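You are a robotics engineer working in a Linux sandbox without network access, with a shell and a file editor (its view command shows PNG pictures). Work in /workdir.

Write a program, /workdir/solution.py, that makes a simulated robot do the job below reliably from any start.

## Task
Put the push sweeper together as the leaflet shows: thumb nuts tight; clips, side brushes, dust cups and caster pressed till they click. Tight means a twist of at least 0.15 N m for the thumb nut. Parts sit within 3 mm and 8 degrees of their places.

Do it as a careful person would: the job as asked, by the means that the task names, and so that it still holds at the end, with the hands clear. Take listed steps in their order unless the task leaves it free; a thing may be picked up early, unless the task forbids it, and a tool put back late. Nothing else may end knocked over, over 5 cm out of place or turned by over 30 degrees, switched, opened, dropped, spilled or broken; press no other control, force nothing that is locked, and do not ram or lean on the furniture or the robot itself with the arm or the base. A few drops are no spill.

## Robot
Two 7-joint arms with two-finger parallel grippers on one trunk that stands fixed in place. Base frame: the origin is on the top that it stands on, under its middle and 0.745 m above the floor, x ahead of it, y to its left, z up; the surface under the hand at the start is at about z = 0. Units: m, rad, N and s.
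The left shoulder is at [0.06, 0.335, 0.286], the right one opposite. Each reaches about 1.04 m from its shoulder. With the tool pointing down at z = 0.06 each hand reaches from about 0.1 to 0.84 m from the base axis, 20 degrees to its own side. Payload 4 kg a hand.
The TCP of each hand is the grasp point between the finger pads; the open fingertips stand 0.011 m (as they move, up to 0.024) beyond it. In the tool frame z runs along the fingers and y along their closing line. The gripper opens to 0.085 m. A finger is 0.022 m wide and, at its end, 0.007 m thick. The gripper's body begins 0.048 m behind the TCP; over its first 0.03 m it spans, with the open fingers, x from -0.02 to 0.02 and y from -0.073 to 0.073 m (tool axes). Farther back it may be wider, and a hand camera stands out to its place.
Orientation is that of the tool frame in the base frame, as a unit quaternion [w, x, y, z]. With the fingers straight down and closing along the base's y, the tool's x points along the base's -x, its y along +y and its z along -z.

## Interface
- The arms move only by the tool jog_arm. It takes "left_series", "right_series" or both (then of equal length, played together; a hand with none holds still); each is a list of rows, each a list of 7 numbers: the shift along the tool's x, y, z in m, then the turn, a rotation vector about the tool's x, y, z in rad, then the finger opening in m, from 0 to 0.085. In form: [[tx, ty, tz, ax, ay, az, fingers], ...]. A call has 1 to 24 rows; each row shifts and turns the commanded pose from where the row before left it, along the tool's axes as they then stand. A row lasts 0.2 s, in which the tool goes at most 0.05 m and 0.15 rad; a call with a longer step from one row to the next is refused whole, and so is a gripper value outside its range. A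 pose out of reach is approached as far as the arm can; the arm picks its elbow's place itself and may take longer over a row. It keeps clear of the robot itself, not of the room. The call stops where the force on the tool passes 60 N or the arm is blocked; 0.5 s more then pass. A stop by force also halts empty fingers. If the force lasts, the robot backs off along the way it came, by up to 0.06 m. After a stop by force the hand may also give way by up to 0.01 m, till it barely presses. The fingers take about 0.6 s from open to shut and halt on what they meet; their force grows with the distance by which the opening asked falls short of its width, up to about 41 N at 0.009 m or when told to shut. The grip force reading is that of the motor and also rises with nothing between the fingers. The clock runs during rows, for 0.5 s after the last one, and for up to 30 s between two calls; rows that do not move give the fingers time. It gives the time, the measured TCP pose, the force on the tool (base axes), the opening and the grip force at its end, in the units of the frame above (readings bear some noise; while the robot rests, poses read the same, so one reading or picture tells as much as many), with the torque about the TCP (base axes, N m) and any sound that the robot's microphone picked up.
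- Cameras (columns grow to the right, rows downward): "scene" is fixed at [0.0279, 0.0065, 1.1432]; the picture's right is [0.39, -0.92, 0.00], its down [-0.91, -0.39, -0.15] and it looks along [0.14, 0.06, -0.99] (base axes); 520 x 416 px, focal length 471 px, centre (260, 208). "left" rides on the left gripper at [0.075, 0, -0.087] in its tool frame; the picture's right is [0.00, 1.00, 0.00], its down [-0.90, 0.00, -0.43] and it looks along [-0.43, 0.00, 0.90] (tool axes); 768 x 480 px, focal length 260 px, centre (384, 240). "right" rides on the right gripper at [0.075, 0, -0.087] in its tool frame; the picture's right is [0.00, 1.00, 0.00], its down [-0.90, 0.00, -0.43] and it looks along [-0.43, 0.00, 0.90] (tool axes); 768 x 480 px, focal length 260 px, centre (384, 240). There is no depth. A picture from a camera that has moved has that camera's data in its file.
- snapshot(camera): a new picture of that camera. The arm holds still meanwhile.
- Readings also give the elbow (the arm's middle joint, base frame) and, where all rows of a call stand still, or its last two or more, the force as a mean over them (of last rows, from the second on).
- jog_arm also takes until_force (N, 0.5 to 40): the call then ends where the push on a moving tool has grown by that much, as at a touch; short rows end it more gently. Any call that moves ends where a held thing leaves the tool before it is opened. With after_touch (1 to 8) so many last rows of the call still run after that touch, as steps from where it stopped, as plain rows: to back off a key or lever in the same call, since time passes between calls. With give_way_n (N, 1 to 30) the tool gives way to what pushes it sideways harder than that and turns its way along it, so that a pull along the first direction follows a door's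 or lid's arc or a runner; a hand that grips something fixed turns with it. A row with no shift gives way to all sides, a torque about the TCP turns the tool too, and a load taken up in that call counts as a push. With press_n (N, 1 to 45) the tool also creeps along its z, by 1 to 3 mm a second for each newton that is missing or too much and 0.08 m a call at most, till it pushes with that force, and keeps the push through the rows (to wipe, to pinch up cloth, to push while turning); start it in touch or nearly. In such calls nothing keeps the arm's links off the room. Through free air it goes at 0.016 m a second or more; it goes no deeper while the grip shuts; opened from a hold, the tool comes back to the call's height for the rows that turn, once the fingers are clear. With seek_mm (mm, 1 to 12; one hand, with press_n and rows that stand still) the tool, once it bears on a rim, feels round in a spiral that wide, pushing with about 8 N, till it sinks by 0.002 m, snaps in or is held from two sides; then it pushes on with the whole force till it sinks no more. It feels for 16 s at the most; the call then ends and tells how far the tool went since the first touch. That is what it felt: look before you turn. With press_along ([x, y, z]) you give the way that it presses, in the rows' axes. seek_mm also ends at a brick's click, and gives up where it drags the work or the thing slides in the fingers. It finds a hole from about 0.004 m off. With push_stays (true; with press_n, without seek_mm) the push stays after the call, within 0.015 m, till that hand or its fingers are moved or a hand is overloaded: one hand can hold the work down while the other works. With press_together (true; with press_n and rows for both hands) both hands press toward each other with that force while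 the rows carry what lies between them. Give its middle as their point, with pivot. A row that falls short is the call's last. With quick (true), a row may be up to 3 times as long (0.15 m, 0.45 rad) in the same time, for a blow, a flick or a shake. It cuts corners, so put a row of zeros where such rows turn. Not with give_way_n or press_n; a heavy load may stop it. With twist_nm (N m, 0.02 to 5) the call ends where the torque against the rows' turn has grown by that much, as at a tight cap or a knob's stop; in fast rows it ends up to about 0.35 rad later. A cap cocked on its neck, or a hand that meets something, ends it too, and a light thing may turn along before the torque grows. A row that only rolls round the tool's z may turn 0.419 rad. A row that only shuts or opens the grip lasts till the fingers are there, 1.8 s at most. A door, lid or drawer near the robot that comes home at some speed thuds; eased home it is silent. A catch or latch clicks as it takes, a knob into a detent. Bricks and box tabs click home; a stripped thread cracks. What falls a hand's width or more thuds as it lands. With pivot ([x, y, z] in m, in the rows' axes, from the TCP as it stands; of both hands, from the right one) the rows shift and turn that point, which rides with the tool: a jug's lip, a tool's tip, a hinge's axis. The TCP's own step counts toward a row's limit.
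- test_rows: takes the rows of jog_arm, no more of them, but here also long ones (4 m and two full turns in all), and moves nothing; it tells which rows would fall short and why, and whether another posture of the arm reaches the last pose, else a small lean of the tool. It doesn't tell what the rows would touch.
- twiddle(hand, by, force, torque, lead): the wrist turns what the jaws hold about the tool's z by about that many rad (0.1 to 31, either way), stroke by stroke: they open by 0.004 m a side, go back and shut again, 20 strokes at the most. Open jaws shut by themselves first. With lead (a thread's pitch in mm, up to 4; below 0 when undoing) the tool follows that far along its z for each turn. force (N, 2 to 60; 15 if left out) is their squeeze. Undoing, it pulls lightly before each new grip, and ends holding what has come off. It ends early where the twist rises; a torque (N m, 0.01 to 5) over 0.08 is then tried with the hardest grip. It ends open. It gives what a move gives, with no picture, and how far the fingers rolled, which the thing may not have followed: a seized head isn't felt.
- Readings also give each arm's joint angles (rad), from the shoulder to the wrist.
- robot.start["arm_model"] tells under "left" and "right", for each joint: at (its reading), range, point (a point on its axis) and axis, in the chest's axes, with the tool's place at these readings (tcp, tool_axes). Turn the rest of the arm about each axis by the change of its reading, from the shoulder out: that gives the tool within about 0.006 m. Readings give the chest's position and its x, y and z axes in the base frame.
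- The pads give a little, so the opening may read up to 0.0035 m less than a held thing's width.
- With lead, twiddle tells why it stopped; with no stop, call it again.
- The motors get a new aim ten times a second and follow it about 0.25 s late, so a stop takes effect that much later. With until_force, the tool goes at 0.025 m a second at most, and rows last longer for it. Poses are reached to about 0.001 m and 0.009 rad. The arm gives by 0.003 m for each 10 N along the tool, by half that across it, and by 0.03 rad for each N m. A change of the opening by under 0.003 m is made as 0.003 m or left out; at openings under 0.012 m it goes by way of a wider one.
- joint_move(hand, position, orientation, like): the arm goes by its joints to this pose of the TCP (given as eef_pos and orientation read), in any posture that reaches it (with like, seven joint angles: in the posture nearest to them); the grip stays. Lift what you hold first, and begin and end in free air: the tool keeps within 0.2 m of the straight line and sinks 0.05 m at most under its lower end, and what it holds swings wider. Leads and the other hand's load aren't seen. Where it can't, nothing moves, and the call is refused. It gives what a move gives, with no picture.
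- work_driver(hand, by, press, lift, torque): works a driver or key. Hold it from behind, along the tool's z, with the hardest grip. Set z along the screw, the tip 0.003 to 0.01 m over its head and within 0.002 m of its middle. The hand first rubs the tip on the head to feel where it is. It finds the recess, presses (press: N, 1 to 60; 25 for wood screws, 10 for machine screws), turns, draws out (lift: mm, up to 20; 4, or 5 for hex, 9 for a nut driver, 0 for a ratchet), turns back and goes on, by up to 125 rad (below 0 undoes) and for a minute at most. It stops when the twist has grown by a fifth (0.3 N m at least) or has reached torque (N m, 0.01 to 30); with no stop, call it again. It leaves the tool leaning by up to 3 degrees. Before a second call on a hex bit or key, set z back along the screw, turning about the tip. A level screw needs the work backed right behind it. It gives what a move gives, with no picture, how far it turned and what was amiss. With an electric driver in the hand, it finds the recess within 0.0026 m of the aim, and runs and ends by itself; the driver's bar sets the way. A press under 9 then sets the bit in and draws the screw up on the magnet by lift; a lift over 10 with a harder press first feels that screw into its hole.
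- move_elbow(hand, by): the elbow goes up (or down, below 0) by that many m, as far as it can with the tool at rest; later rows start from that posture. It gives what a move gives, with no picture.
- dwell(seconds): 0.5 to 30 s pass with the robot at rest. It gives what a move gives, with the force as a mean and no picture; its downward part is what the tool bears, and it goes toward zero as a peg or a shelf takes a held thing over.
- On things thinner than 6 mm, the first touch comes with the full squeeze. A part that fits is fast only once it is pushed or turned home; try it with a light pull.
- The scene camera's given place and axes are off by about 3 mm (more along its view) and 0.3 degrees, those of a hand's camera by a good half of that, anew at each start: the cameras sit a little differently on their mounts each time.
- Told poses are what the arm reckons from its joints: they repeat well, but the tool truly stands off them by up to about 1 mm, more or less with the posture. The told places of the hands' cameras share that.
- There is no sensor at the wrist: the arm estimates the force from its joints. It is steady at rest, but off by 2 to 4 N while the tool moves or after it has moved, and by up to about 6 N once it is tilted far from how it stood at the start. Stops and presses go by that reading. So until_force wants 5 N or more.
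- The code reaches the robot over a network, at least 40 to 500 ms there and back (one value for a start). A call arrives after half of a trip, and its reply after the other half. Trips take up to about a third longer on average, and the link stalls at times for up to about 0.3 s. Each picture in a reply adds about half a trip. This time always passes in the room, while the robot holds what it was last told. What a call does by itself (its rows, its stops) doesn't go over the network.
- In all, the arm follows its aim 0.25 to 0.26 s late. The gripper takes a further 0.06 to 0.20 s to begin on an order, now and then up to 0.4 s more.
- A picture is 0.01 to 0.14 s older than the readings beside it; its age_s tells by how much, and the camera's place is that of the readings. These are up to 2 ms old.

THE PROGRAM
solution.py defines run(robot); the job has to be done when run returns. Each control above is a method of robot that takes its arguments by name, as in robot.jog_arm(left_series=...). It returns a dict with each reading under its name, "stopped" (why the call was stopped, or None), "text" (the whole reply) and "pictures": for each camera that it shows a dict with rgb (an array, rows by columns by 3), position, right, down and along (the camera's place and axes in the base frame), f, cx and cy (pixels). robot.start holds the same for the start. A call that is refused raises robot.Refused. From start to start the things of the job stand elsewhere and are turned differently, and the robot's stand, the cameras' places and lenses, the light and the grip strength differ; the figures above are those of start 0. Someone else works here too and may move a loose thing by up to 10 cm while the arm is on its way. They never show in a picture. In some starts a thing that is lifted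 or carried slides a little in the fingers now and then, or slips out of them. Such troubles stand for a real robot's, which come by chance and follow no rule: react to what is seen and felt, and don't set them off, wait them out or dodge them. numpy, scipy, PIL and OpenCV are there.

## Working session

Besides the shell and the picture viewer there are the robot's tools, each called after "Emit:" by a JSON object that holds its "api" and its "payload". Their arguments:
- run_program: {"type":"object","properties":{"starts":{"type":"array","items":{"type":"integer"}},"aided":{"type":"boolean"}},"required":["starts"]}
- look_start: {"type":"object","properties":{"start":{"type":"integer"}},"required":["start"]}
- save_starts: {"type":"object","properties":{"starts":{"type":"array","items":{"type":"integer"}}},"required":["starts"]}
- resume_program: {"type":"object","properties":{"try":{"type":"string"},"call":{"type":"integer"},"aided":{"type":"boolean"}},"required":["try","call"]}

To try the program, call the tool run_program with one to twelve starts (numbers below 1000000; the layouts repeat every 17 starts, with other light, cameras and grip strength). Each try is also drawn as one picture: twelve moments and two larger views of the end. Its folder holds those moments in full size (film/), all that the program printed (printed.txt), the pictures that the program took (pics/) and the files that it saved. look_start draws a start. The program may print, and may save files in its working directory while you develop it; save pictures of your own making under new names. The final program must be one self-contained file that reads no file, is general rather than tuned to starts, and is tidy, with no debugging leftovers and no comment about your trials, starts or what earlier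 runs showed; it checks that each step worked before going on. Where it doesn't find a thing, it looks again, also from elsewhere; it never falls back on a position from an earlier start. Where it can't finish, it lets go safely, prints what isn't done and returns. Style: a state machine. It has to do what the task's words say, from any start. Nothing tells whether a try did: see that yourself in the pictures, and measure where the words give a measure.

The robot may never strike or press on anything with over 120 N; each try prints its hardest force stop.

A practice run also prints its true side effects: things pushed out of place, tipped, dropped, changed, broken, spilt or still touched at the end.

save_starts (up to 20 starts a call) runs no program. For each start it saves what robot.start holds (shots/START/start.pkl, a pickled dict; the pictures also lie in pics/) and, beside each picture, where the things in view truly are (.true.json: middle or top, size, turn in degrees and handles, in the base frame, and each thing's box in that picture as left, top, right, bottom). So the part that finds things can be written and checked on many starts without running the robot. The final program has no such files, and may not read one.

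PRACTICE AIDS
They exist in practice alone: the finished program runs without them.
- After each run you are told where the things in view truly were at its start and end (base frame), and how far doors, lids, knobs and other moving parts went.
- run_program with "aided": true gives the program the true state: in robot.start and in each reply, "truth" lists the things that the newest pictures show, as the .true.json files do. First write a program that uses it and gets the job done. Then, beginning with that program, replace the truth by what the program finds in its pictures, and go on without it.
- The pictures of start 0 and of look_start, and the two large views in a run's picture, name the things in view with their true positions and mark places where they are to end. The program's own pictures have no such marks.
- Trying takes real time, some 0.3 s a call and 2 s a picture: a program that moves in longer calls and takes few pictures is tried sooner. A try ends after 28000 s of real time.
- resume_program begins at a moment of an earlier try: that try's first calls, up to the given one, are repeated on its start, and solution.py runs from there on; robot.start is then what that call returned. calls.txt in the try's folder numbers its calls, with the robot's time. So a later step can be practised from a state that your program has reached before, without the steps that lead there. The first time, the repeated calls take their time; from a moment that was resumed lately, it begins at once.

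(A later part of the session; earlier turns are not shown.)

```bash
cd /workdir; cat src/a_head.py src/d_robot.py src/f_kinds.py
```

```text
"""Assembles the push sweeper, step by step as its leaflet shows."""
import itertools
import math
import re
from dataclasses import dataclass, field, replace
from enum import Enum, auto
from functools import lru_cache, partial

import cv2
import numpy as np
from scipy.sparse.csgraph import dijkstra
from scipy.spatial import ConvexHull
from scipy.spatial.transform import Rotation

MM = 0.001
DEG = math.pi / 180
EX, EY, EZ = np.eye(3)
DOWN = np.diag([-1.0, 1.0, -1.0])


# ---------------------------------------------------------------- rigid motions

def turn(vector):
    """The rotation matrix of a rotation vector."""
    return cv2.Rodrigues(np.asarray(vector, float))[0]


def turn_of(matrix):
    """The rotation vector of a rotation matrix or of a frame."""
    return Rotation.from_matrix(matrix[:3, :3]).as_rotvec()


def pose(place=(0, 0, 0), axes=np.eye(3)):
    result = np.eye(4)
    result[:3, :3], result[:3, 3] = axes, place
    return result


def spun(vector):
    return pose(axes=turn(vector))


def flat_pose(x, y, yaw, z=0.0):
    return pose((x, y, z), turn(EZ * yaw))


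def inverse(frame):
    return pose(-frame[:3, :3].T @ frame[:3, 3], frame[:3, :3].T)


def apply(frame, points):
    return np.asarray(points, float) @ frame[:3, :3].T + frame[:3, 3]


def shifted(frame, by):
    return pose(frame[:3, 3] + by, frame[:3, :3])


def nudged(frame, step, about):
    """The frame shifted by step[:3] and turned by step[3:] about a point."""
    spin = turn(step[3:])
    return pose(about + spin @ (frame[:3, 3] - about) + step[:3], spin @ frame[:3, :3])


def yaw_of(frame):
    return math.atan2(frame[1, 0], frame[0, 0])


def wrap(angle, period=math.tau):
    return (angle + period / 2) % period - period / 2


def norm(vector):
    return np.sqrt(np.einsum("...i,...i", vector, vector))


def unit(vector):
    return vector / (norm(vector)[..., None] + 1e-12)


def angle_between(a, b):
    return math.acos(np.clip(unit(a) @ unit(b), -1, 1))


def aligning(a, b):
    """The least rotation that takes the direction a to the direction b."""
    axis = np.cross(a, b)
    if norm(axis) < 1e-9:
        axis = np.cross(a, EX if abs(unit(a)[0]) < 0.9 else EY)
    return turn(unit(axis) * angle_between(a, b))


# ---------------------------------------------------------------- the robot's body

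FULL_OPEN = 0.085
CAMERA = pose((0.075, 0, -0.0874), turn(EY * -0.445) @ turn(EZ * math.pi / 2))
FOCAL, PICTURE_SIZE = 260.0, np.array([768, 480])
POLE = Thing(Shape([rod(50, 0, 90, sides=12), box(-110, 70, -34, 34, 86, 122),
                    prism(circle(22, sides=8), 100, 700, top=circle(22, -145, sides=8)),
                    box(-220, 20, -110, 110, 700, 950)]), np.eye(4))
HAND_BULK = Shape([box(-22, 22, -76, 76, -105, 26), box(-60, 100, -55, 55, -190, -80)])


def tip_reach(opening):
    """How far the fingertips stand beyond the TCP; they swing on links 57.5 mm long."""
    return math.sqrt(0.0575 ** 2 - (opening / 2 - 0.0057) ** 2) - 0.033


@lru_cache(maxsize=None)
def hand_shape(opening_mm):
    """The gripper as its camera sees it, in the tool's frame."""
    half, tip = opening_mm / 2, tip_reach(opening_mm * MM) / MM
    links = np.float32([(half + 1, tip - 38), (half + 15, tip - 37), (half + 32, tip - 46),
                        (70, -80), (70, -105), (5, -105), (5, -75)])
    solids = [box(-17, 17, -32, 32, -105, -54), rod(39, -160, -100, sides=12)]
    for s in (1, -1):
        solids += [box(-11, 11, s * half, s * (half + 7.5), tip - 38, tip),
                   box(-9, 9, s * (half + 7), s * (half + 13), tip - 45, tip - 6.5),
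                   prism(cv2.convexHull(links)[:, 0] * (s, 1), -19.5, 19.5, 0)]
    return Shape(solids)


@lru_cache(maxsize=None)
def hand_beads(opening_mm):
    """Balls (x, y, z, radius) that fill the gripper, in the tool's frame."""
    half, tip = opening_mm / 2, tip_reach(opening_mm * MM) / MM
    finger = [(x, half + y, tip - 0.5, 0.5) for x in (-10.5, -3.5, 3.5, 10.5) for y in (0.5, 7)]
    finger += [(x, half + 3.75, tip - z, 3.75) for x in (-7.5, 0, 7.5) for z in (4, 11, 18, 26)]
    finger += [(x, half + y, tip - z, r) for x in (-4.5, 4.5) for y, z, r in ((9, 10, 4), (11, 20, 7))]
    finger += [(0, half + 14, tip - 33, 12), (0, half + 17, tip - 48, 18), (0, 50, -62, 22), (0, 50, -88, 22)]
    body = [(0, 0, -72, 20), (0, 0, -95, 30), (0, 0, -122, 42), (-42, 0, -103, 28), (79, 10, -99, 23), (79, -10, -99, 23),
            (52, 22, -152, 36), (52, -22, -152, 36)]
    return np.vstack([finger, np.multiply(finger, (1, -1, 1, 1)), body]) * MM


@lru_cache(maxsize=None)
def link_shape(length_mm, radius_mm):
    return Shape([rod(radius_mm, -0.8 * radius_mm, length_mm + 0.8 * radius_mm, sides=10)])


def link(start, end, radius_mm):
    return Thing(link_shape(round(norm(end - start) / 0.01) * 10, radius_mm), pose(start, aligning(EZ, end - start)))


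class Chain:
    """One arm's kinematics, from the model that the robot gives."""

    # the joints between which balls are strung, the share of the way for each ball, their radius
    LIMBS = ((1, 3, (0.3, 0.47, 0.65, 0.82, 1), 0.066), (3, 5, (0.2, 0.4, 0.6, 0.8), 0.056),
             (5, 6, (0, 0.4, 0.75), 0.05))
    UPPER_BEADS, LIMB_BEADS = 5, 12

    def __init__(self, start, side):
        model, chest = start["arm_model"][side], np.array(start["chest position"])
        self.zero, self.limits = np.array(model["at"]), np.array(model["range"])
        self.points, self.axes = np.array(model["point"]) + chest, unit(np.array(model["axis"]))
        self.tool = pose(model["tcp"] + chest, Rotation.from_matrix(np.transpose(model["tool_axes"])).as_matrix())
        points, tools = self.forward(np.zeros((1, 7)))
        self.shoulder = np.r_[points[0, 0, :2], points[0, 1, 2]]
        self.upper, self.fore, self.hand = np.diff([*points[0, [1, 3, 5], 2], tools[0, 2, 3]])
        turned = [self.forward(np.eye(7)[[k]] * 0.1)[1][0] @ inverse(tools[0]) for k in range(7)]
        self.senses = np.sign([turn_of(frame).sum() for frame in turned])

    def forward(self, postures):
        """The joints' places and the tool's frame for each row of joint angles."""
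        axes, place = np.eye(3)[None], np.zeros((len(postures), 3))
        points = []
        for point, axis, angles in zip(self.points, self.axes, (postures - self.zero).T):
            points.append(axes @ point + place)
            axes = axes @ Rotation.from_rotvec(angles[:, None] * axis).as_matrix()
            place = points[-1] - axes @ point
        frames = np.tile(np.eye(4), (len(postures), 1, 1))
        frames[:, :3, :3], frames[:, :3, 3] = axes, place
        return np.stack(points, 1), frames @ self.tool

    def solve(self, tools):
        """Joint angles with the elbow straight up, and how far (rad) they are inside the joints' ranges."""
        wrist = tools[:, :3, 3] - self.hand * tools[:, :3, 2] - self.shoulder
        out, heading = norm(wrist[:, :2]), np.arctan2(wrist[:, 1], wrist[:, 0])
        bend = (out ** 2 + wrist[:, 2] ** 2 - self.upper ** 2 - self.fore ** 2) / (2 * self.upper * self.fore)
        elbow = np.arccos(np.clip(bend, -1, 1))
        lift = np.arctan2(out, wrist[:, 2]) - np.arctan2(self.fore * np.sin(elbow),
                                                         self.upper + self.fore * np.cos(elbow))
        forearm = Rotation.from_euler("ZY", np.c_[heading, lift + elbow]).as_matrix()
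        rest = forearm.transpose(0, 2, 1) @ tools[:, :3, :3] @ turn(EZ * math.pi)
        sign = np.where(rest[:, 0, 2] < 0, -1, 1)
        postures = np.c_[heading, lift, 0 * lift, elbow, np.arctan2(sign * rest[:, 1, 2], sign * rest[:, 0, 2]),
                         sign * np.arccos(np.clip(rest[:, 2, 2], -1, 1)),
                         np.arctan2(sign * rest[:, 2, 1], -sign * rest[:, 2, 0])] * self.senses
        slack = np.minimum(postures - self.limits[:, 0], self.limits[:, 1] - postures)
        slack[:, 3] = np.minimum(slack[:, 3], elbow - 0.25)
        slack[:, 6] -= 0.1
        return postures, np.minimum(slack.min(1), 3 * (out - 0.12))

    def beads(self, postures, opening):
        """The centres (posture, ball, xyz) and the radii of balls that fill the arm and its hand."""
        points, tools = self.forward(postures)
        hand = hand_beads(round(opening / MM))
        centres = [points[:, [a]] + (points[:, [b]] - points[:, [a]]) * np.reshape(shares, (1, -1, 1))
                   for a, b, shares, _ in self.LIMBS]
        centres.append(hand[:, :3] @ tools[:, :3, :3].transpose(0, 2, 1) + tools[:, None, :3, 3])
        radii = [radius for _, _, shares, radius in self.LIMBS for _ in shares]
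        return np.concatenate(centres, 1), np.r_[radii, hand[:, 3]]

    def column(self):
        return link(self.shoulder * (1, 1, 0), self.shoulder, 52)

    def raised_arm(self):
        return link(self.shoulder, self.shoulder + EZ * self.upper, 85)

    def limbs(self, posture):
        points = self.forward(posture[None])[0][0]
        return [link(points[1], points[3], 68), link(points[3], points[5], 60), link(points[5], points[6], 50)]


# ---------------------------------------------------------------- the kinds of part

def both_sides(x, y, z):
    return [pose(np.array([x, side * y, z]) * MM) for side in (1, -1)]


def in_the_middle(x, z):
    return [pose(np.array([x, 0, z]) * MM)]


def spins_about(axis, degrees):
    return np.array([spun(axis * angle * DEG) for angle in degrees])


ROUND = spins_about(EZ, range(0, 360, 15))
END_FOR_END = spins_about(EZ, (0, 180))
ONE_WAY = spins_about(EZ, (0,))
ROLLING = np.vstack([spins_about(EY, range(0, 360, 10)) @ spin for spin in END_FOR_END])
UPRIGHT, OVERTURNED, ON_SIDE, ON_END = -EZ, EZ, EX, EY
GEAR_DOWNS = (UPRIGHT, EX + 0.55 * EZ, OVERTURNED)
TILTS = (0, 10, -10, 20, -20, 30, -30, 45, -45)


@dataclass
class Grasps:
    """Frames of the tool in a part's frame, and the part's width between the pads in each."""
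    frames: np.ndarray
    widths: np.ndarray

    def __add__(self, other):
        return Grasps(np.vstack([self.frames, other.frames]), np.r_[self.widths, other.widths])

    def __getitem__(self, rows):
        return Grasps(self.frames[rows], self.widths[rows])


def from_above(width, level, tilts=TILTS, spots=(0,), yaws=(90,)):
    """Grasps in which the pads reach down to a level (mm) and close along y, turned by a yaw."""
    frames = []
    for yaw, spot, tilt in itertools.product(yaws, spots, np.multiply(tilts, DEG)):
        aside = np.clip(15 * math.sin(tilt), -10, 10)
        touch = pose(np.array([spot, 0, level + abs(math.sin(tilt)) * (11 - abs(aside))]) * MM, turn(EY * tilt) @ DOWN)
        frames.append(spun(EZ * yaw * DEG) @ touch @ pose((aside * MM, 0, -tip_reach(width * MM))))
    return Grasps(np.array(frames), np.full(len(frames), width * MM))


def from_all_round(width, axes, points):
    """Grasps that close along one of the axes, with the ends of the pads on one of the points (mm)."""
    frames = [pose(np.multiply(point, MM), aligning(EY, axis)) @ spin
              @ pose((aside * MM, 0, depth * MM - tip_reach(width * MM)))
              for axis, point, spin in itertools.product(axes, points, spins_about(EY, range(0, 360, 15)))
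              for aside, depth in itertools.product((-7, -3.5, 0, 3.5, 7), (3.5, 7))]
    return Grasps(np.array(frames), np.full(len(frames), width * MM))


@dataclass(eq=False)
class Kind:
    """How a part looks, how it is held, and where and how it goes into the shell."""
    name: str
    shape: Shape
    places: list                # its frames in the finished shell
    entry: float                # how far above its place it first meets the shell
    tint: tuple                 # log of red and of blue over green
    shade: tuple                # the range of the log of its brightness over the table's
    period: float               # the turn about its z after which it looks the same
    spins: np.ndarray           # the turns of it that make no difference to its place
    downs: tuple                # the directions in its frame on which it can rest, from easy to awkward
    grasps: Grasps              # to fit it with
    pinches: Grasps             # to take it up with, however it lies
    rights_itself: int = 0      # from how many degrees it falls back upright
    clicks: bool = False
    meshes: bool = False        # its teeth may come to stand on those of its neighbour
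    perch: float = None         # the height of its frame on the stand that it comes on
    stand: Shape = None
    painted: slice = field(default_factory=lambda: slice(None))     # the solids that have its colour
    doubt: float = None         # the score that other things reach as such a part
    rests: list = field(init=False)

    def __post_init__(self):
        self.doubt = self.doubt or (0.4 if self.is_grey else 0.3)
        facets = ConvexHull(self.shape.corners).equations
        self.rests = []
        for down in self.downs:
            *normal, offset = facets[np.argmax(facets[:, :3] @ unit(down))]
            self.rests.append(pose((0, 0, -offset), aligning(np.array(normal), -EZ)))

    @property
    def likenesses(self):
        """The turns about its z after which it looks the same."""
        return spins_about(EZ, np.arange(0, 359, self.period / DEG or 1))

    @property
    def headroom(self):
        """How far above its place it may stand, to count as seated or be driven home from there."""
        return self.entry + 2 * MM if self.period == 0 and not self.clicks else 6.5 * MM if self.clicks else 2.7 * MM

    @property
    def is_grey(self):
        return norm(np.array(self.tint)) < 0.2


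@dataclass(eq=False)
class Part(Thing):
    kind: Kind
    fitted: bool = False
    score: float = 0.0          # in the view that gave its frame
    seen_from: float = math.inf
    evidence: float = 0.0       # gathered over all the views of it
    eyes: tuple = ()            # the places from which it has been seen
    studied: bool = False       # its frame comes from several views at once
    askew: bool = False         # it lies on other things, not in one of its rests

    @property
    def is_sure(self):
        return self.studied or self.evidence >= 0.38

    @property
    def trust(self):
        return (self.score - 0.3) / math.sqrt(max(self.seen_from, 0.3))

    @property
    def is_upright(self):
        return (self.frame @ self.kind.spins)[:, 2, 2].max() > 0.99 and not self.askew

    def overlaps(self, other):
        return min(self.distance(other.centre[None])[0], other.distance(self.centre[None])[0]) < 3 * MM or (
            norm(self.centre - other.centre) < 0.015)

    def offset_from(self, frame):
        """The shift of its middle from that in another frame, and the least turn that makes a difference."""
        turns = np.sum((self.frame @ self.kind.spins)[:, :3, :3] * frame[:3, :3], (1, 2))
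        return norm(self.centre - apply(frame, self.shape.centre)), math.acos(min((turns.max() - 1) / 2, 1))

    def height_over(self, place):
        """How far it stands above a place, or None if it is aside or aslant."""
        shift, twist = self.centre - apply(place, self.shape.centre), self.offset_from(place)[1]
        axis = 1 if self.kind.spins is ROLLING else 2
        lean = math.acos(min(abs(self.frame[:3, axis] @ place[:3, axis]), 1))
        return shift[2] if norm(shift[:2]) < 2.7 * MM and lean < 7 * DEG and twist < 12 * DEG else None

    def move_to(self, frame):
        """Takes that one of the frame's likenesses which is nearest to its own."""
        frames = frame @ self.kind.likenesses
        self.frame = frames[np.sum(frames[:, :3, :3] * self.frame[:3, :3], (1, 2)).argmax()]

    @property
    def stand(self):
        """The stand on which it lies, if any."""
        if self.kind.perch and self.is_upright and abs(self.frame[2, 3] - self.kind.perch) < 2.5 * MM:
            return Thing(self.kind.stand, flat_pose(*self.frame[:2, 3], math.atan2(-self.frame[0, 1], self.frame[1, 1])))
        return None


def gear_kind(name, teeth, radius, x, y, tint, shade, shaft=None):
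    return Kind(name, gear_shape(teeth, radius, shaft), both_sides(x, y, 11), 16 * MM, tint, shade, math.tau / teeth,
                ROUND, GEAR_DOWNS[:2 if shaft else 3], from_above(14, 10),
                from_all_round(14, [EX], [(0, 0, 16)]) + from_all_round(2 * radius + 6, [EX], [(0, 0, 4)]),
                30, meshes=True)


SMALL_GEAR = gear_kind("small gear", 12, 9.8, 6, 90, (0.01, -0.02), (-0.45, 0.45))
MIDDLE_GEAR = gear_kind("middle gear", 14, 11.8, 28.4, 76, (0.19, -0.7), (-1, 0.3))
LARGE_GEAR = gear_kind("large gear", 20, 17.7, 61.1, 86.5, (-0.24, 0.43), (-1.2, 0.2), shaft=38)
COMB = Kind(
    "comb", comb_shape(), in_the_middle(15.75, 4.2), 16 * MM, (-0.35, -0.34), (-1.4, 0), 180 * DEG,
    END_FOR_END, (UPRIGHT, ON_END, ON_SIDE), from_above(10, 6),
    from_all_round(10, [EX], [(0, 0, 18)]) + from_all_round(37, [EZ, -EZ], [(3, 0, 18.5)]))
ROLLER = Kind(
    "roller", roller_shape(), in_the_middle(-19, 31.1), 9 * MM, (0.23, 0.47), (-1, 0.2), 180 * DEG,
    ROLLING, (UPRIGHT,), from_above(43, -5, TILTS[:7], (-30, 30)),
    from_above(43, -5, TILTS, (-45, -15, 15, 45)), perch=0.033, stand=cradle_shape(85, 63, 75))
WHEEL = Kind(
    "wheel", wheel_shape(), both_sides(-19, 112.25, 31.1), 32 * MM, (0.01, 0.03), (-1.8, -0.45), 180 * DEG,
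    ROLLING, (UPRIGHT, EY - 0.4 * EZ), from_above(14, 9, (0,), yaws=(0,)),
    from_above(14, 9, (0,), yaws=(0,)) + from_all_round(52, [EX], [(0, 0, 0)]),
    perch=0.033, stand=cradle_shape(28, 8.5, 15.5))
CLIP = Kind(
    "clip", clip_shape(), both_sides(-19, 85.5, 29), 8.2 * MM, (0.52, -0.48), (-0.9, 0.4), 180 * DEG,
    END_FOR_END, (UPRIGHT, ON_SIDE, ON_END, OVERTURNED), from_above(26.6, 5),
    from_all_round(26.6, [EX], [(0, 0, 10), (0, 10, 10), (0, -10, 10)]) + from_all_round(34, [EY], [(0, 0, 13.5)]),
    20, clicks=True, doubt=0.58)
COVER = Kind(
    "cover", cover_shape(), in_the_middle(61.1, 31.5), 17.5 * MM, (0.01, -0.01), (0.15, 0.9), 180 * DEG,
    END_FOR_END, (UPRIGHT,), from_above(46, -2) + from_above(46, 1.5, (0, 10, -10)),
    from_above(46, 1.5, TILTS[:7], (-30, 0, 30)), perch=0.01, stand=Shape([box(-32, 32, -70, 70, 0, 3)]), doubt=0.5)
NUT = Kind(
    "thumb nut", nut_shape(), both_sides(61.1, 27, 37.5), 8.2 * MM, (0, 0.03), (-1.8, -0.3), 0,
    ROUND, (UPRIGHT, ON_SIDE), from_above(25.2, 3, (0,)), from_all_round(25.2, [EX], [(0, 0, 12)]), 20)
BRUSH = Kind(
    "side brush", brush_shape(), both_sides(61.1, 86.5, 39), 10 * MM, (0.83, -0.02), (-1.3, 0.2), 120 * DEG,
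    ROUND, (UPRIGHT, OVERTURNED), from_above(27.8, 3, spots=(-7, 7)),
    from_all_round(27.8, [EX], [(0, 0, 4), (0, 0, 11)]), 90, clicks=True, painted=slice(1))
CASTER = Kind(
    "caster", caster_shape(), in_the_middle(-69, 30), 9 * MM, (0, 0.01), (-0.7, 0.15), 0,
    ROUND, (UPRIGHT, ON_SIDE), from_above(22, 3), from_all_round(22, [EX], [(0, 0, 14)]), 10, clicks=True)
CUP = Kind(
    "dust cup", cup_shape(), both_sides(-68.9, 64.45, 4.2), 16 * MM, (-0.05, 0.06), (-0.7, 0.5), 360 * DEG,
    ONE_WAY, (UPRIGHT, ON_END, -ON_END, OVERTURNED, ON_SIDE, -ON_SIDE),
    from_above(40, 28.5, TILTS[:7], (-9, 9), (90, -90)),
    from_all_round(40, [EX, -EX], [(0, 0, 29), (0, 0, 5)]) + from_all_round(34, [EZ, -EZ], [(0, 0, 17)]),
    20, clicks=True)
KINDS = (SMALL_GEAR, MIDDLE_GEAR, LARGE_GEAR, COMB, ROLLER, WHEEL, CLIP, COVER, NUT, BRUSH, CASTER, CUP)
```

```bash
cd /workdir; cat dev/log.py dev/lib.py dev/show.py dev/ov.py dev/ed.py dev/build.py; ls runs/015_start2 runs/015_start2/pics | head -30
```

```text
import pickle, time as _time, traceback
LOG={'views':[],'calls':[]}
np.set_printoptions(suppress=True,linewidth=200,precision=3)
import builtins
_F=open('log.txt','w');_SHOWN=[]
def dbg(*a): builtins.print(f'[{len(LOG["calls"])}]',*a,file=_F,flush=True)
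def print(*a): dbg('!!',*a);_SHOWN.append(' '.join(map(str,a))[:70])
_call=Arm.call
def _logged_call(self,control,aim=None,**a):
    try: r=_call(self,control,aim,**a)
    except Slip: LOG['calls'].append((control,a,{k:v for k,v in self.reading.items() if k not in('pictures','arm_model')}));raise
    LOG['calls'].append((control,a,{k:v for k,v in r.items() if k not in('pictures',)}))
    for l in r['text'].split('\n'):
        if l.startswith('heard'): dbg('   ',l)
    return r
Arm.call=_logged_call
_view_of=Arm.view_of
def _logged_view(self,picture):
    room=self.room
    LOG['views'].append(dict(n=len(LOG['calls']),side=self.side,mount=self.mount,reading={k:v for k,v in self.reading.items() if k not in('pictures','arm_model','text')},
        shell=room.shell and room.shell.frame,leaflet=room.leaflet and room.leaflet.frame,pos=picture['position'],open={k.name:len(v) for k,v in room.open_places.items()},bounds=room.bounds.copy(),on_table=room.on_table,stands=[(next(k.name for k in KINDS if k.stand is t.shape),t.frame) for t in room.stands],
        parts=[(p.kind.name,p.frame,p.fitted,p.score,p.seen_from,p.evidence,p.eyes,p.studied,p.askew) for p in room.parts],load=self.load and (self.load.kind.name,self.load.frame)))
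    v=_view_of(self,picture); v.n=len(LOG['calls']); return v
Arm.view_of=_logged_view
_run=run
def run(robot):
    LOG['start']={k:v for k,v in robot.start.items() if k!='pictures'}
    try: _run(robot)
    except Exception: dbg(traceback.format_exc());builtins.print(traceback.format_exc()[-500:])
    pickle.dump(LOG,open('log.pkl','wb')); builtins.print(len(_SHOWN),'msgs:',' | '.join(list(dict.fromkeys(_SHOWN))[-4:]),'cpu',round(_time.process_time()))
import sys,json,glob,pickle,time
sys.path.insert(0,'/workdir/dev')
import build as _b
for _p in _b.parts: exec(compile(open(_p).read(),_p,'exec'))
def dbg(*a): print(*a)
np.set_printoptions(precision=3,suppress=True,linewidth=200)
def start_of(s): return pickle.load(open(f'/workdir/shots/{s}/start.pkl','rb'))
def grid(ims,cols):
    h=max(i.shape[0] for i in ims);w=max(i.shape[1] for i in ims);W=np.zeros((h*((len(ims)+cols-1)//cols),w*cols,3),np.uint8)
    for k,i in enumerate(ims): W[k//cols*h:k//cols*h+i.shape[0],k%cols*w:k%cols*w+i.shape[1]]=i
    return W
def save(ims,cols,name='a'): cv2.imwrite(f'/workdir/v/{name}.png',grid(ims,cols)[...,::-1])
def load_pic(f):
    c=json.load(open(f.replace('.png','.json')));c={k:np.array(v) if isinstance(v,list) else v for k,v in c.items()};c['rgb']=cv2.imread(f)[...,::-1];return c
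def tool_of(st,side):
    w,x,y,z=st[side+'_orientation'];return pose(st[side+'_eef_pos'],Rotation.from_quat([x,y,z,w]).as_matrix())
def start_views(st):
    ch={s:Chain(st,s) for s in('left','right')};B=[POLE]
    for s,c in ch.items(): B+=[c.column(),Thing(hand_shape(85),tool_of(st,s))]
    out=[]
    for s,o in (('left','right'),('right','left')):
        v=View(st['pictures'][s],np.eye(4),B+ch[s].limbs(np.array(st[s+'_joint angles']))[:2]+ch[o].limbs(np.array(st[o+'_joint angles'])));out.append(v)
    return out
def canvas(v,scale=1): return cv2.resize(np.clip(v.image*130,0,255).astype(np.uint8),None,fx=scale,fy=scale,interpolation=cv2.INTER_CUBIC)
def dots(im,v,thing,scale=1,col=(255,0,0),others=(),r=8,off=(0,0)):
    o=Outline(v,thing,others)
    if len(o):
        for q in (o.drawn(thing.frame)[0]-off+0.5)*scale-0.5: cv2.circle(im,tuple((q*16).astype(int).tolist()),r,col,-1,cv2.LINE_AA,4)
def truth(s,name):
    th={}
    for f in glob.glob(f'/workdir/shots/{s}/pics/*.true.json'):
        for t in json.load(open(f))['things']:
            if t['name']==name: th[tuple(t['centre'])]=t
    return list(th.values())
class FakeRobot:
    Refused=RuntimeError
    def __init__(s,start): s.start=start
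class Rec:
    def __init__(s,d):
        s.d=glob.glob(f'/workdir/runs/{d}')[0];s.log=pickle.load(open(s.d+'/log.pkl','rb'));s.room=Room();rb=FakeRobot(s.log['start'])
        s.arms={k:Arm(rb,k,s.room) for k in('left','right')};s.arms['left'].other,s.arms['right'].other=s.arms['right'],s.arms['left']
        s.V=s.log['views'];s.files=sorted(glob.glob(s.d+'/pics/*t.png'))
    def set(s,i):
        e=s.V[i];a=s.arms[e['side']];a.reading=a.other.reading=e['reading'];a.mount=e['mount']
        s.room.shell=None if e['shell'] is None else Thing(SHELL,e['shell']);s.room.leaflet=None if e['leaflet'] is None else Thing(LEAFLET,e['leaflet'])
        if 'KINDS' in globals():
            K={k.name:k for k in KINDS};s.room.parts=[Part(K[n].shape,f,K[n],*t) for n,f,*t in e['parts']]
            if 'bounds' in e: s.room.bounds=e['bounds'];s.room.on_table=e['on_table'];s.room.stands=[Thing(K[n].stand,f) for n,f in e['stands']]
            a.load=e['load'] and Part(K[e['load'][0]].shape,e['load'][1],K[e['load'][0]])
        return a
    def file(s,i):
        e=s.V[i];fs=[f for f in s.files if f.endswith(e['side']+'.png') and np.allclose(json.load(open(f[:-3]+'json'))['position'],e['pos'],atol=1e-5)]
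        return min(fs,key=lambda f:abs(int(f.split('/')[-1].split('_')[0])-e['n']))
    def view(s,i,mount=None):
        a=s.set(i)
        if mount is not None: a.mount=mount
        a.camera_offsets=[np.array(e['pos'])-apply(tool_of(e['reading'],a.side),CAMERA[:3,3]) for e in s.V[:i] if e['side']==a.side]
        v=a.view_of(load_pic(s.file(i)));v.arm=a;v.n=s.V[i]['n'];return v
    def at(s,n): return [i for i,e in enumerate(s.V) if e['n']==n][0]
TN={'comb':'lint comb','roller':'brush roller','wheel':'sweeper wheel','clip':'axle clip','cover':'gear cover','caster':'ball caster'}
def label(im,v,p,scale=1,off=(0,0),col=(255,255,0)):
    q=(v.project(p.centre)-off)*scale;cv2.putText(im,f'{p.kind.name[:7]} {p.score:.2f}',(int(q[0])-25,int(q[1])-14),0,0.38,col,1,cv2.LINE_AA)

class Sim:
    "kinematic stand-in: joint_move and jog only"
    Refused=RuntimeError
    def __init__(s,start): s.start=start;s.ch={k:Chain(start,k) for k in('left','right')};s.st=dict(start);s.n=0
    def put(s,side,q):
        T=s.ch[side].forward(np.array(q)[None])[1][0];x,y,z,w=Rotation.from_matrix(T[:3,:3]).as_quat()
        s.st.update({side+'_joint angles':list(q),side+'_eef_pos':T[:3,3],side+'_orientation':[w,x,y,z],'stopped':None,'text':''});s.n+=1;return dict(s.st)
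    def joint_move(s,hand,position,orientation,like): return s.put(hand,like)
    def jog_arm(s,**a):
        side='left' if 'left_series' in a else 'right';T=tool_of(s.st,side);q=np.array(s.st[side+'_joint angles'])
        for r in a[side+'_series']:
            T=T@pose(r[:3],turn(r[3:6]))
            for _ in range(5):
                F=s.ch[side].forward(np.vstack([q,q+np.eye(7)*1e-4]))[1];e=lambda A:np.r_[A[:3,3]-F[0,:3,3],turn_of(A@inverse(F[0]))]
                q=q+np.linalg.pinv(np.array([e(f) for f in F[1:]]).T/1e-4)@e(T)
        s.st[side+'_width']=r[6];return s.put(side,q)
import sys,re,glob,os
# show.py runglob [regex] [-from N] [-to N]
a=sys.argv[1:];pat=a[1] if len(a)>1 else '.';lo,hi=(int(a[2]),int(a[3])) if len(a)>3 else (0,9999)
for d in sorted(glob.glob('/workdir/runs/'+a[0])):
    f=d+'/log.txt' if os.path.exists(d+'/log.txt') else d+'/printed.txt';print('##',d.split('/')[-1]);last=None;n=0
    for l in open(f):
        l=re.sub(r'np.float\d+','',l.rstrip());m=re.match(r'\[(\d+)\]',l);n=int(m.group(1)) if m else n
        l=re.sub(r'stopped in row (\d+) \(\w+ hand\): the force on the tool changed by as much as was asked; the commanded pose now lies on the row.s line, as far along as the tool got',r'TOUCH\1',l)
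        l=re.sub(r' +',' ',l).replace('[ ','[').replace(' ]',']').replace('; the commanded pose is now the measured one','')
        if lo<=n<=hi and re.search(pat,l) and l!=last: print(l[:330]);last=l
from lib import *
# ov.py run scale crop(x0,y0,x1,y1) cols [-n] calls...   overlays what the program believed after that look
a=sys.argv[1:];raw='-n' in a;a=[x for x in a if x!='-n'];sc=float(a[1]);x0,y0,x1,y1=map(int,a[2].split(','));ims=[];recs={}
for tok in a[4:]:
    run,n=(tok.split(':') if ':' in tok else (a[0],tok));r=recs.setdefault(run,None) or Rec(run);recs[run]=r
    i=min(range(len(r.V)),key=lambda i:abs(r.V[i]['n']-int(n)));v=r.view(i)
    im=cv2.resize(np.clip(v.image[y0:y1,x0:x1]**0.8*140,0,255).astype(np.uint8),None,fx=sc,fy=sc,interpolation=cv2.INTER_CUBIC)
    if not raw:
        if i+1<len(r.V) and r.V[i+1]['shell'] is not None: r.room.shell=Thing(SHELL,r.V[i+1]['shell'])
        arm=v.arm;L=[]
        if arm.load:
            nx=r.V[i+1]['load'] if i+1<len(r.V) else None
            L=[arm.load.at(arm.tool@(nx[1] if nx else arm.load.frame))];dots(im,v,L[0],sc,(255,0,0),r=10,off=(x0,y0))
        dots(im,v,r.room.shell,sc,(255,255,0),L+r.room.fitted,r=8,off=(x0,y0))
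        for p in r.room.loose+r.room.fitted: dots(im,v,p,sc,(255,0,255),L,r=6,off=(x0,y0))
    cv2.putText(im,f'{run[-7:]} {v.n}',(3,12),0,0.45,(255,255,255),1);ims.append(im)
save(ims,int(a[3]))
def edit(p,*pairs):
    p='/workdir/src/'+p;s=open(p).read()
    for a,b in pairs:
        assert s.count(a)==1,(p,a,s.count(a));s=s.replace(a,b)
    open(p,'w').write(s)
def between(p,a,b,new):
    p='/workdir/src/'+p;s=open(p).read();assert s.count(a)==1,(a,s.count(a));i=s.index(a);j=s.index(b,i) if b else len(s)
    open(p,'w').write(s[:i]+new+s[j:])
import sys,glob,re
parts=sorted(glob.glob('/workdir/src/*.py'))
def source(extra=()):
    s=''.join(open(p).read() for p in parts)
    if not extra: s='\n'.join(l for l in s.split('\n') if not (l.strip().startswith('dbg(') or l.endswith('# dbg')));s=re.sub(r'\n{4,}','\n\n\n',s)
    return s+''.join('\n\n'+open('/workdir/dev/'+e).read() for e in extra)
if __name__=='__main__': open('/workdir/solution.py','w').write(source(sys.argv[1:]))
runs/015_start2:
calls.txt
film
film.png
log.pkl
log.txt
pics
printed.txt
solution.py

runs/015_start2/pics:
000_left.json
000_left.png
000_right.json
000_right.png
000_scene.json
000_scene.png
001_left.json
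001_left.png
002_right.json
002_right.png
010_left.json
010_left.png
013_left.json
013_left.png
016_left.json
016_left.png
019_left.json
019_left.png
022_left.json
```

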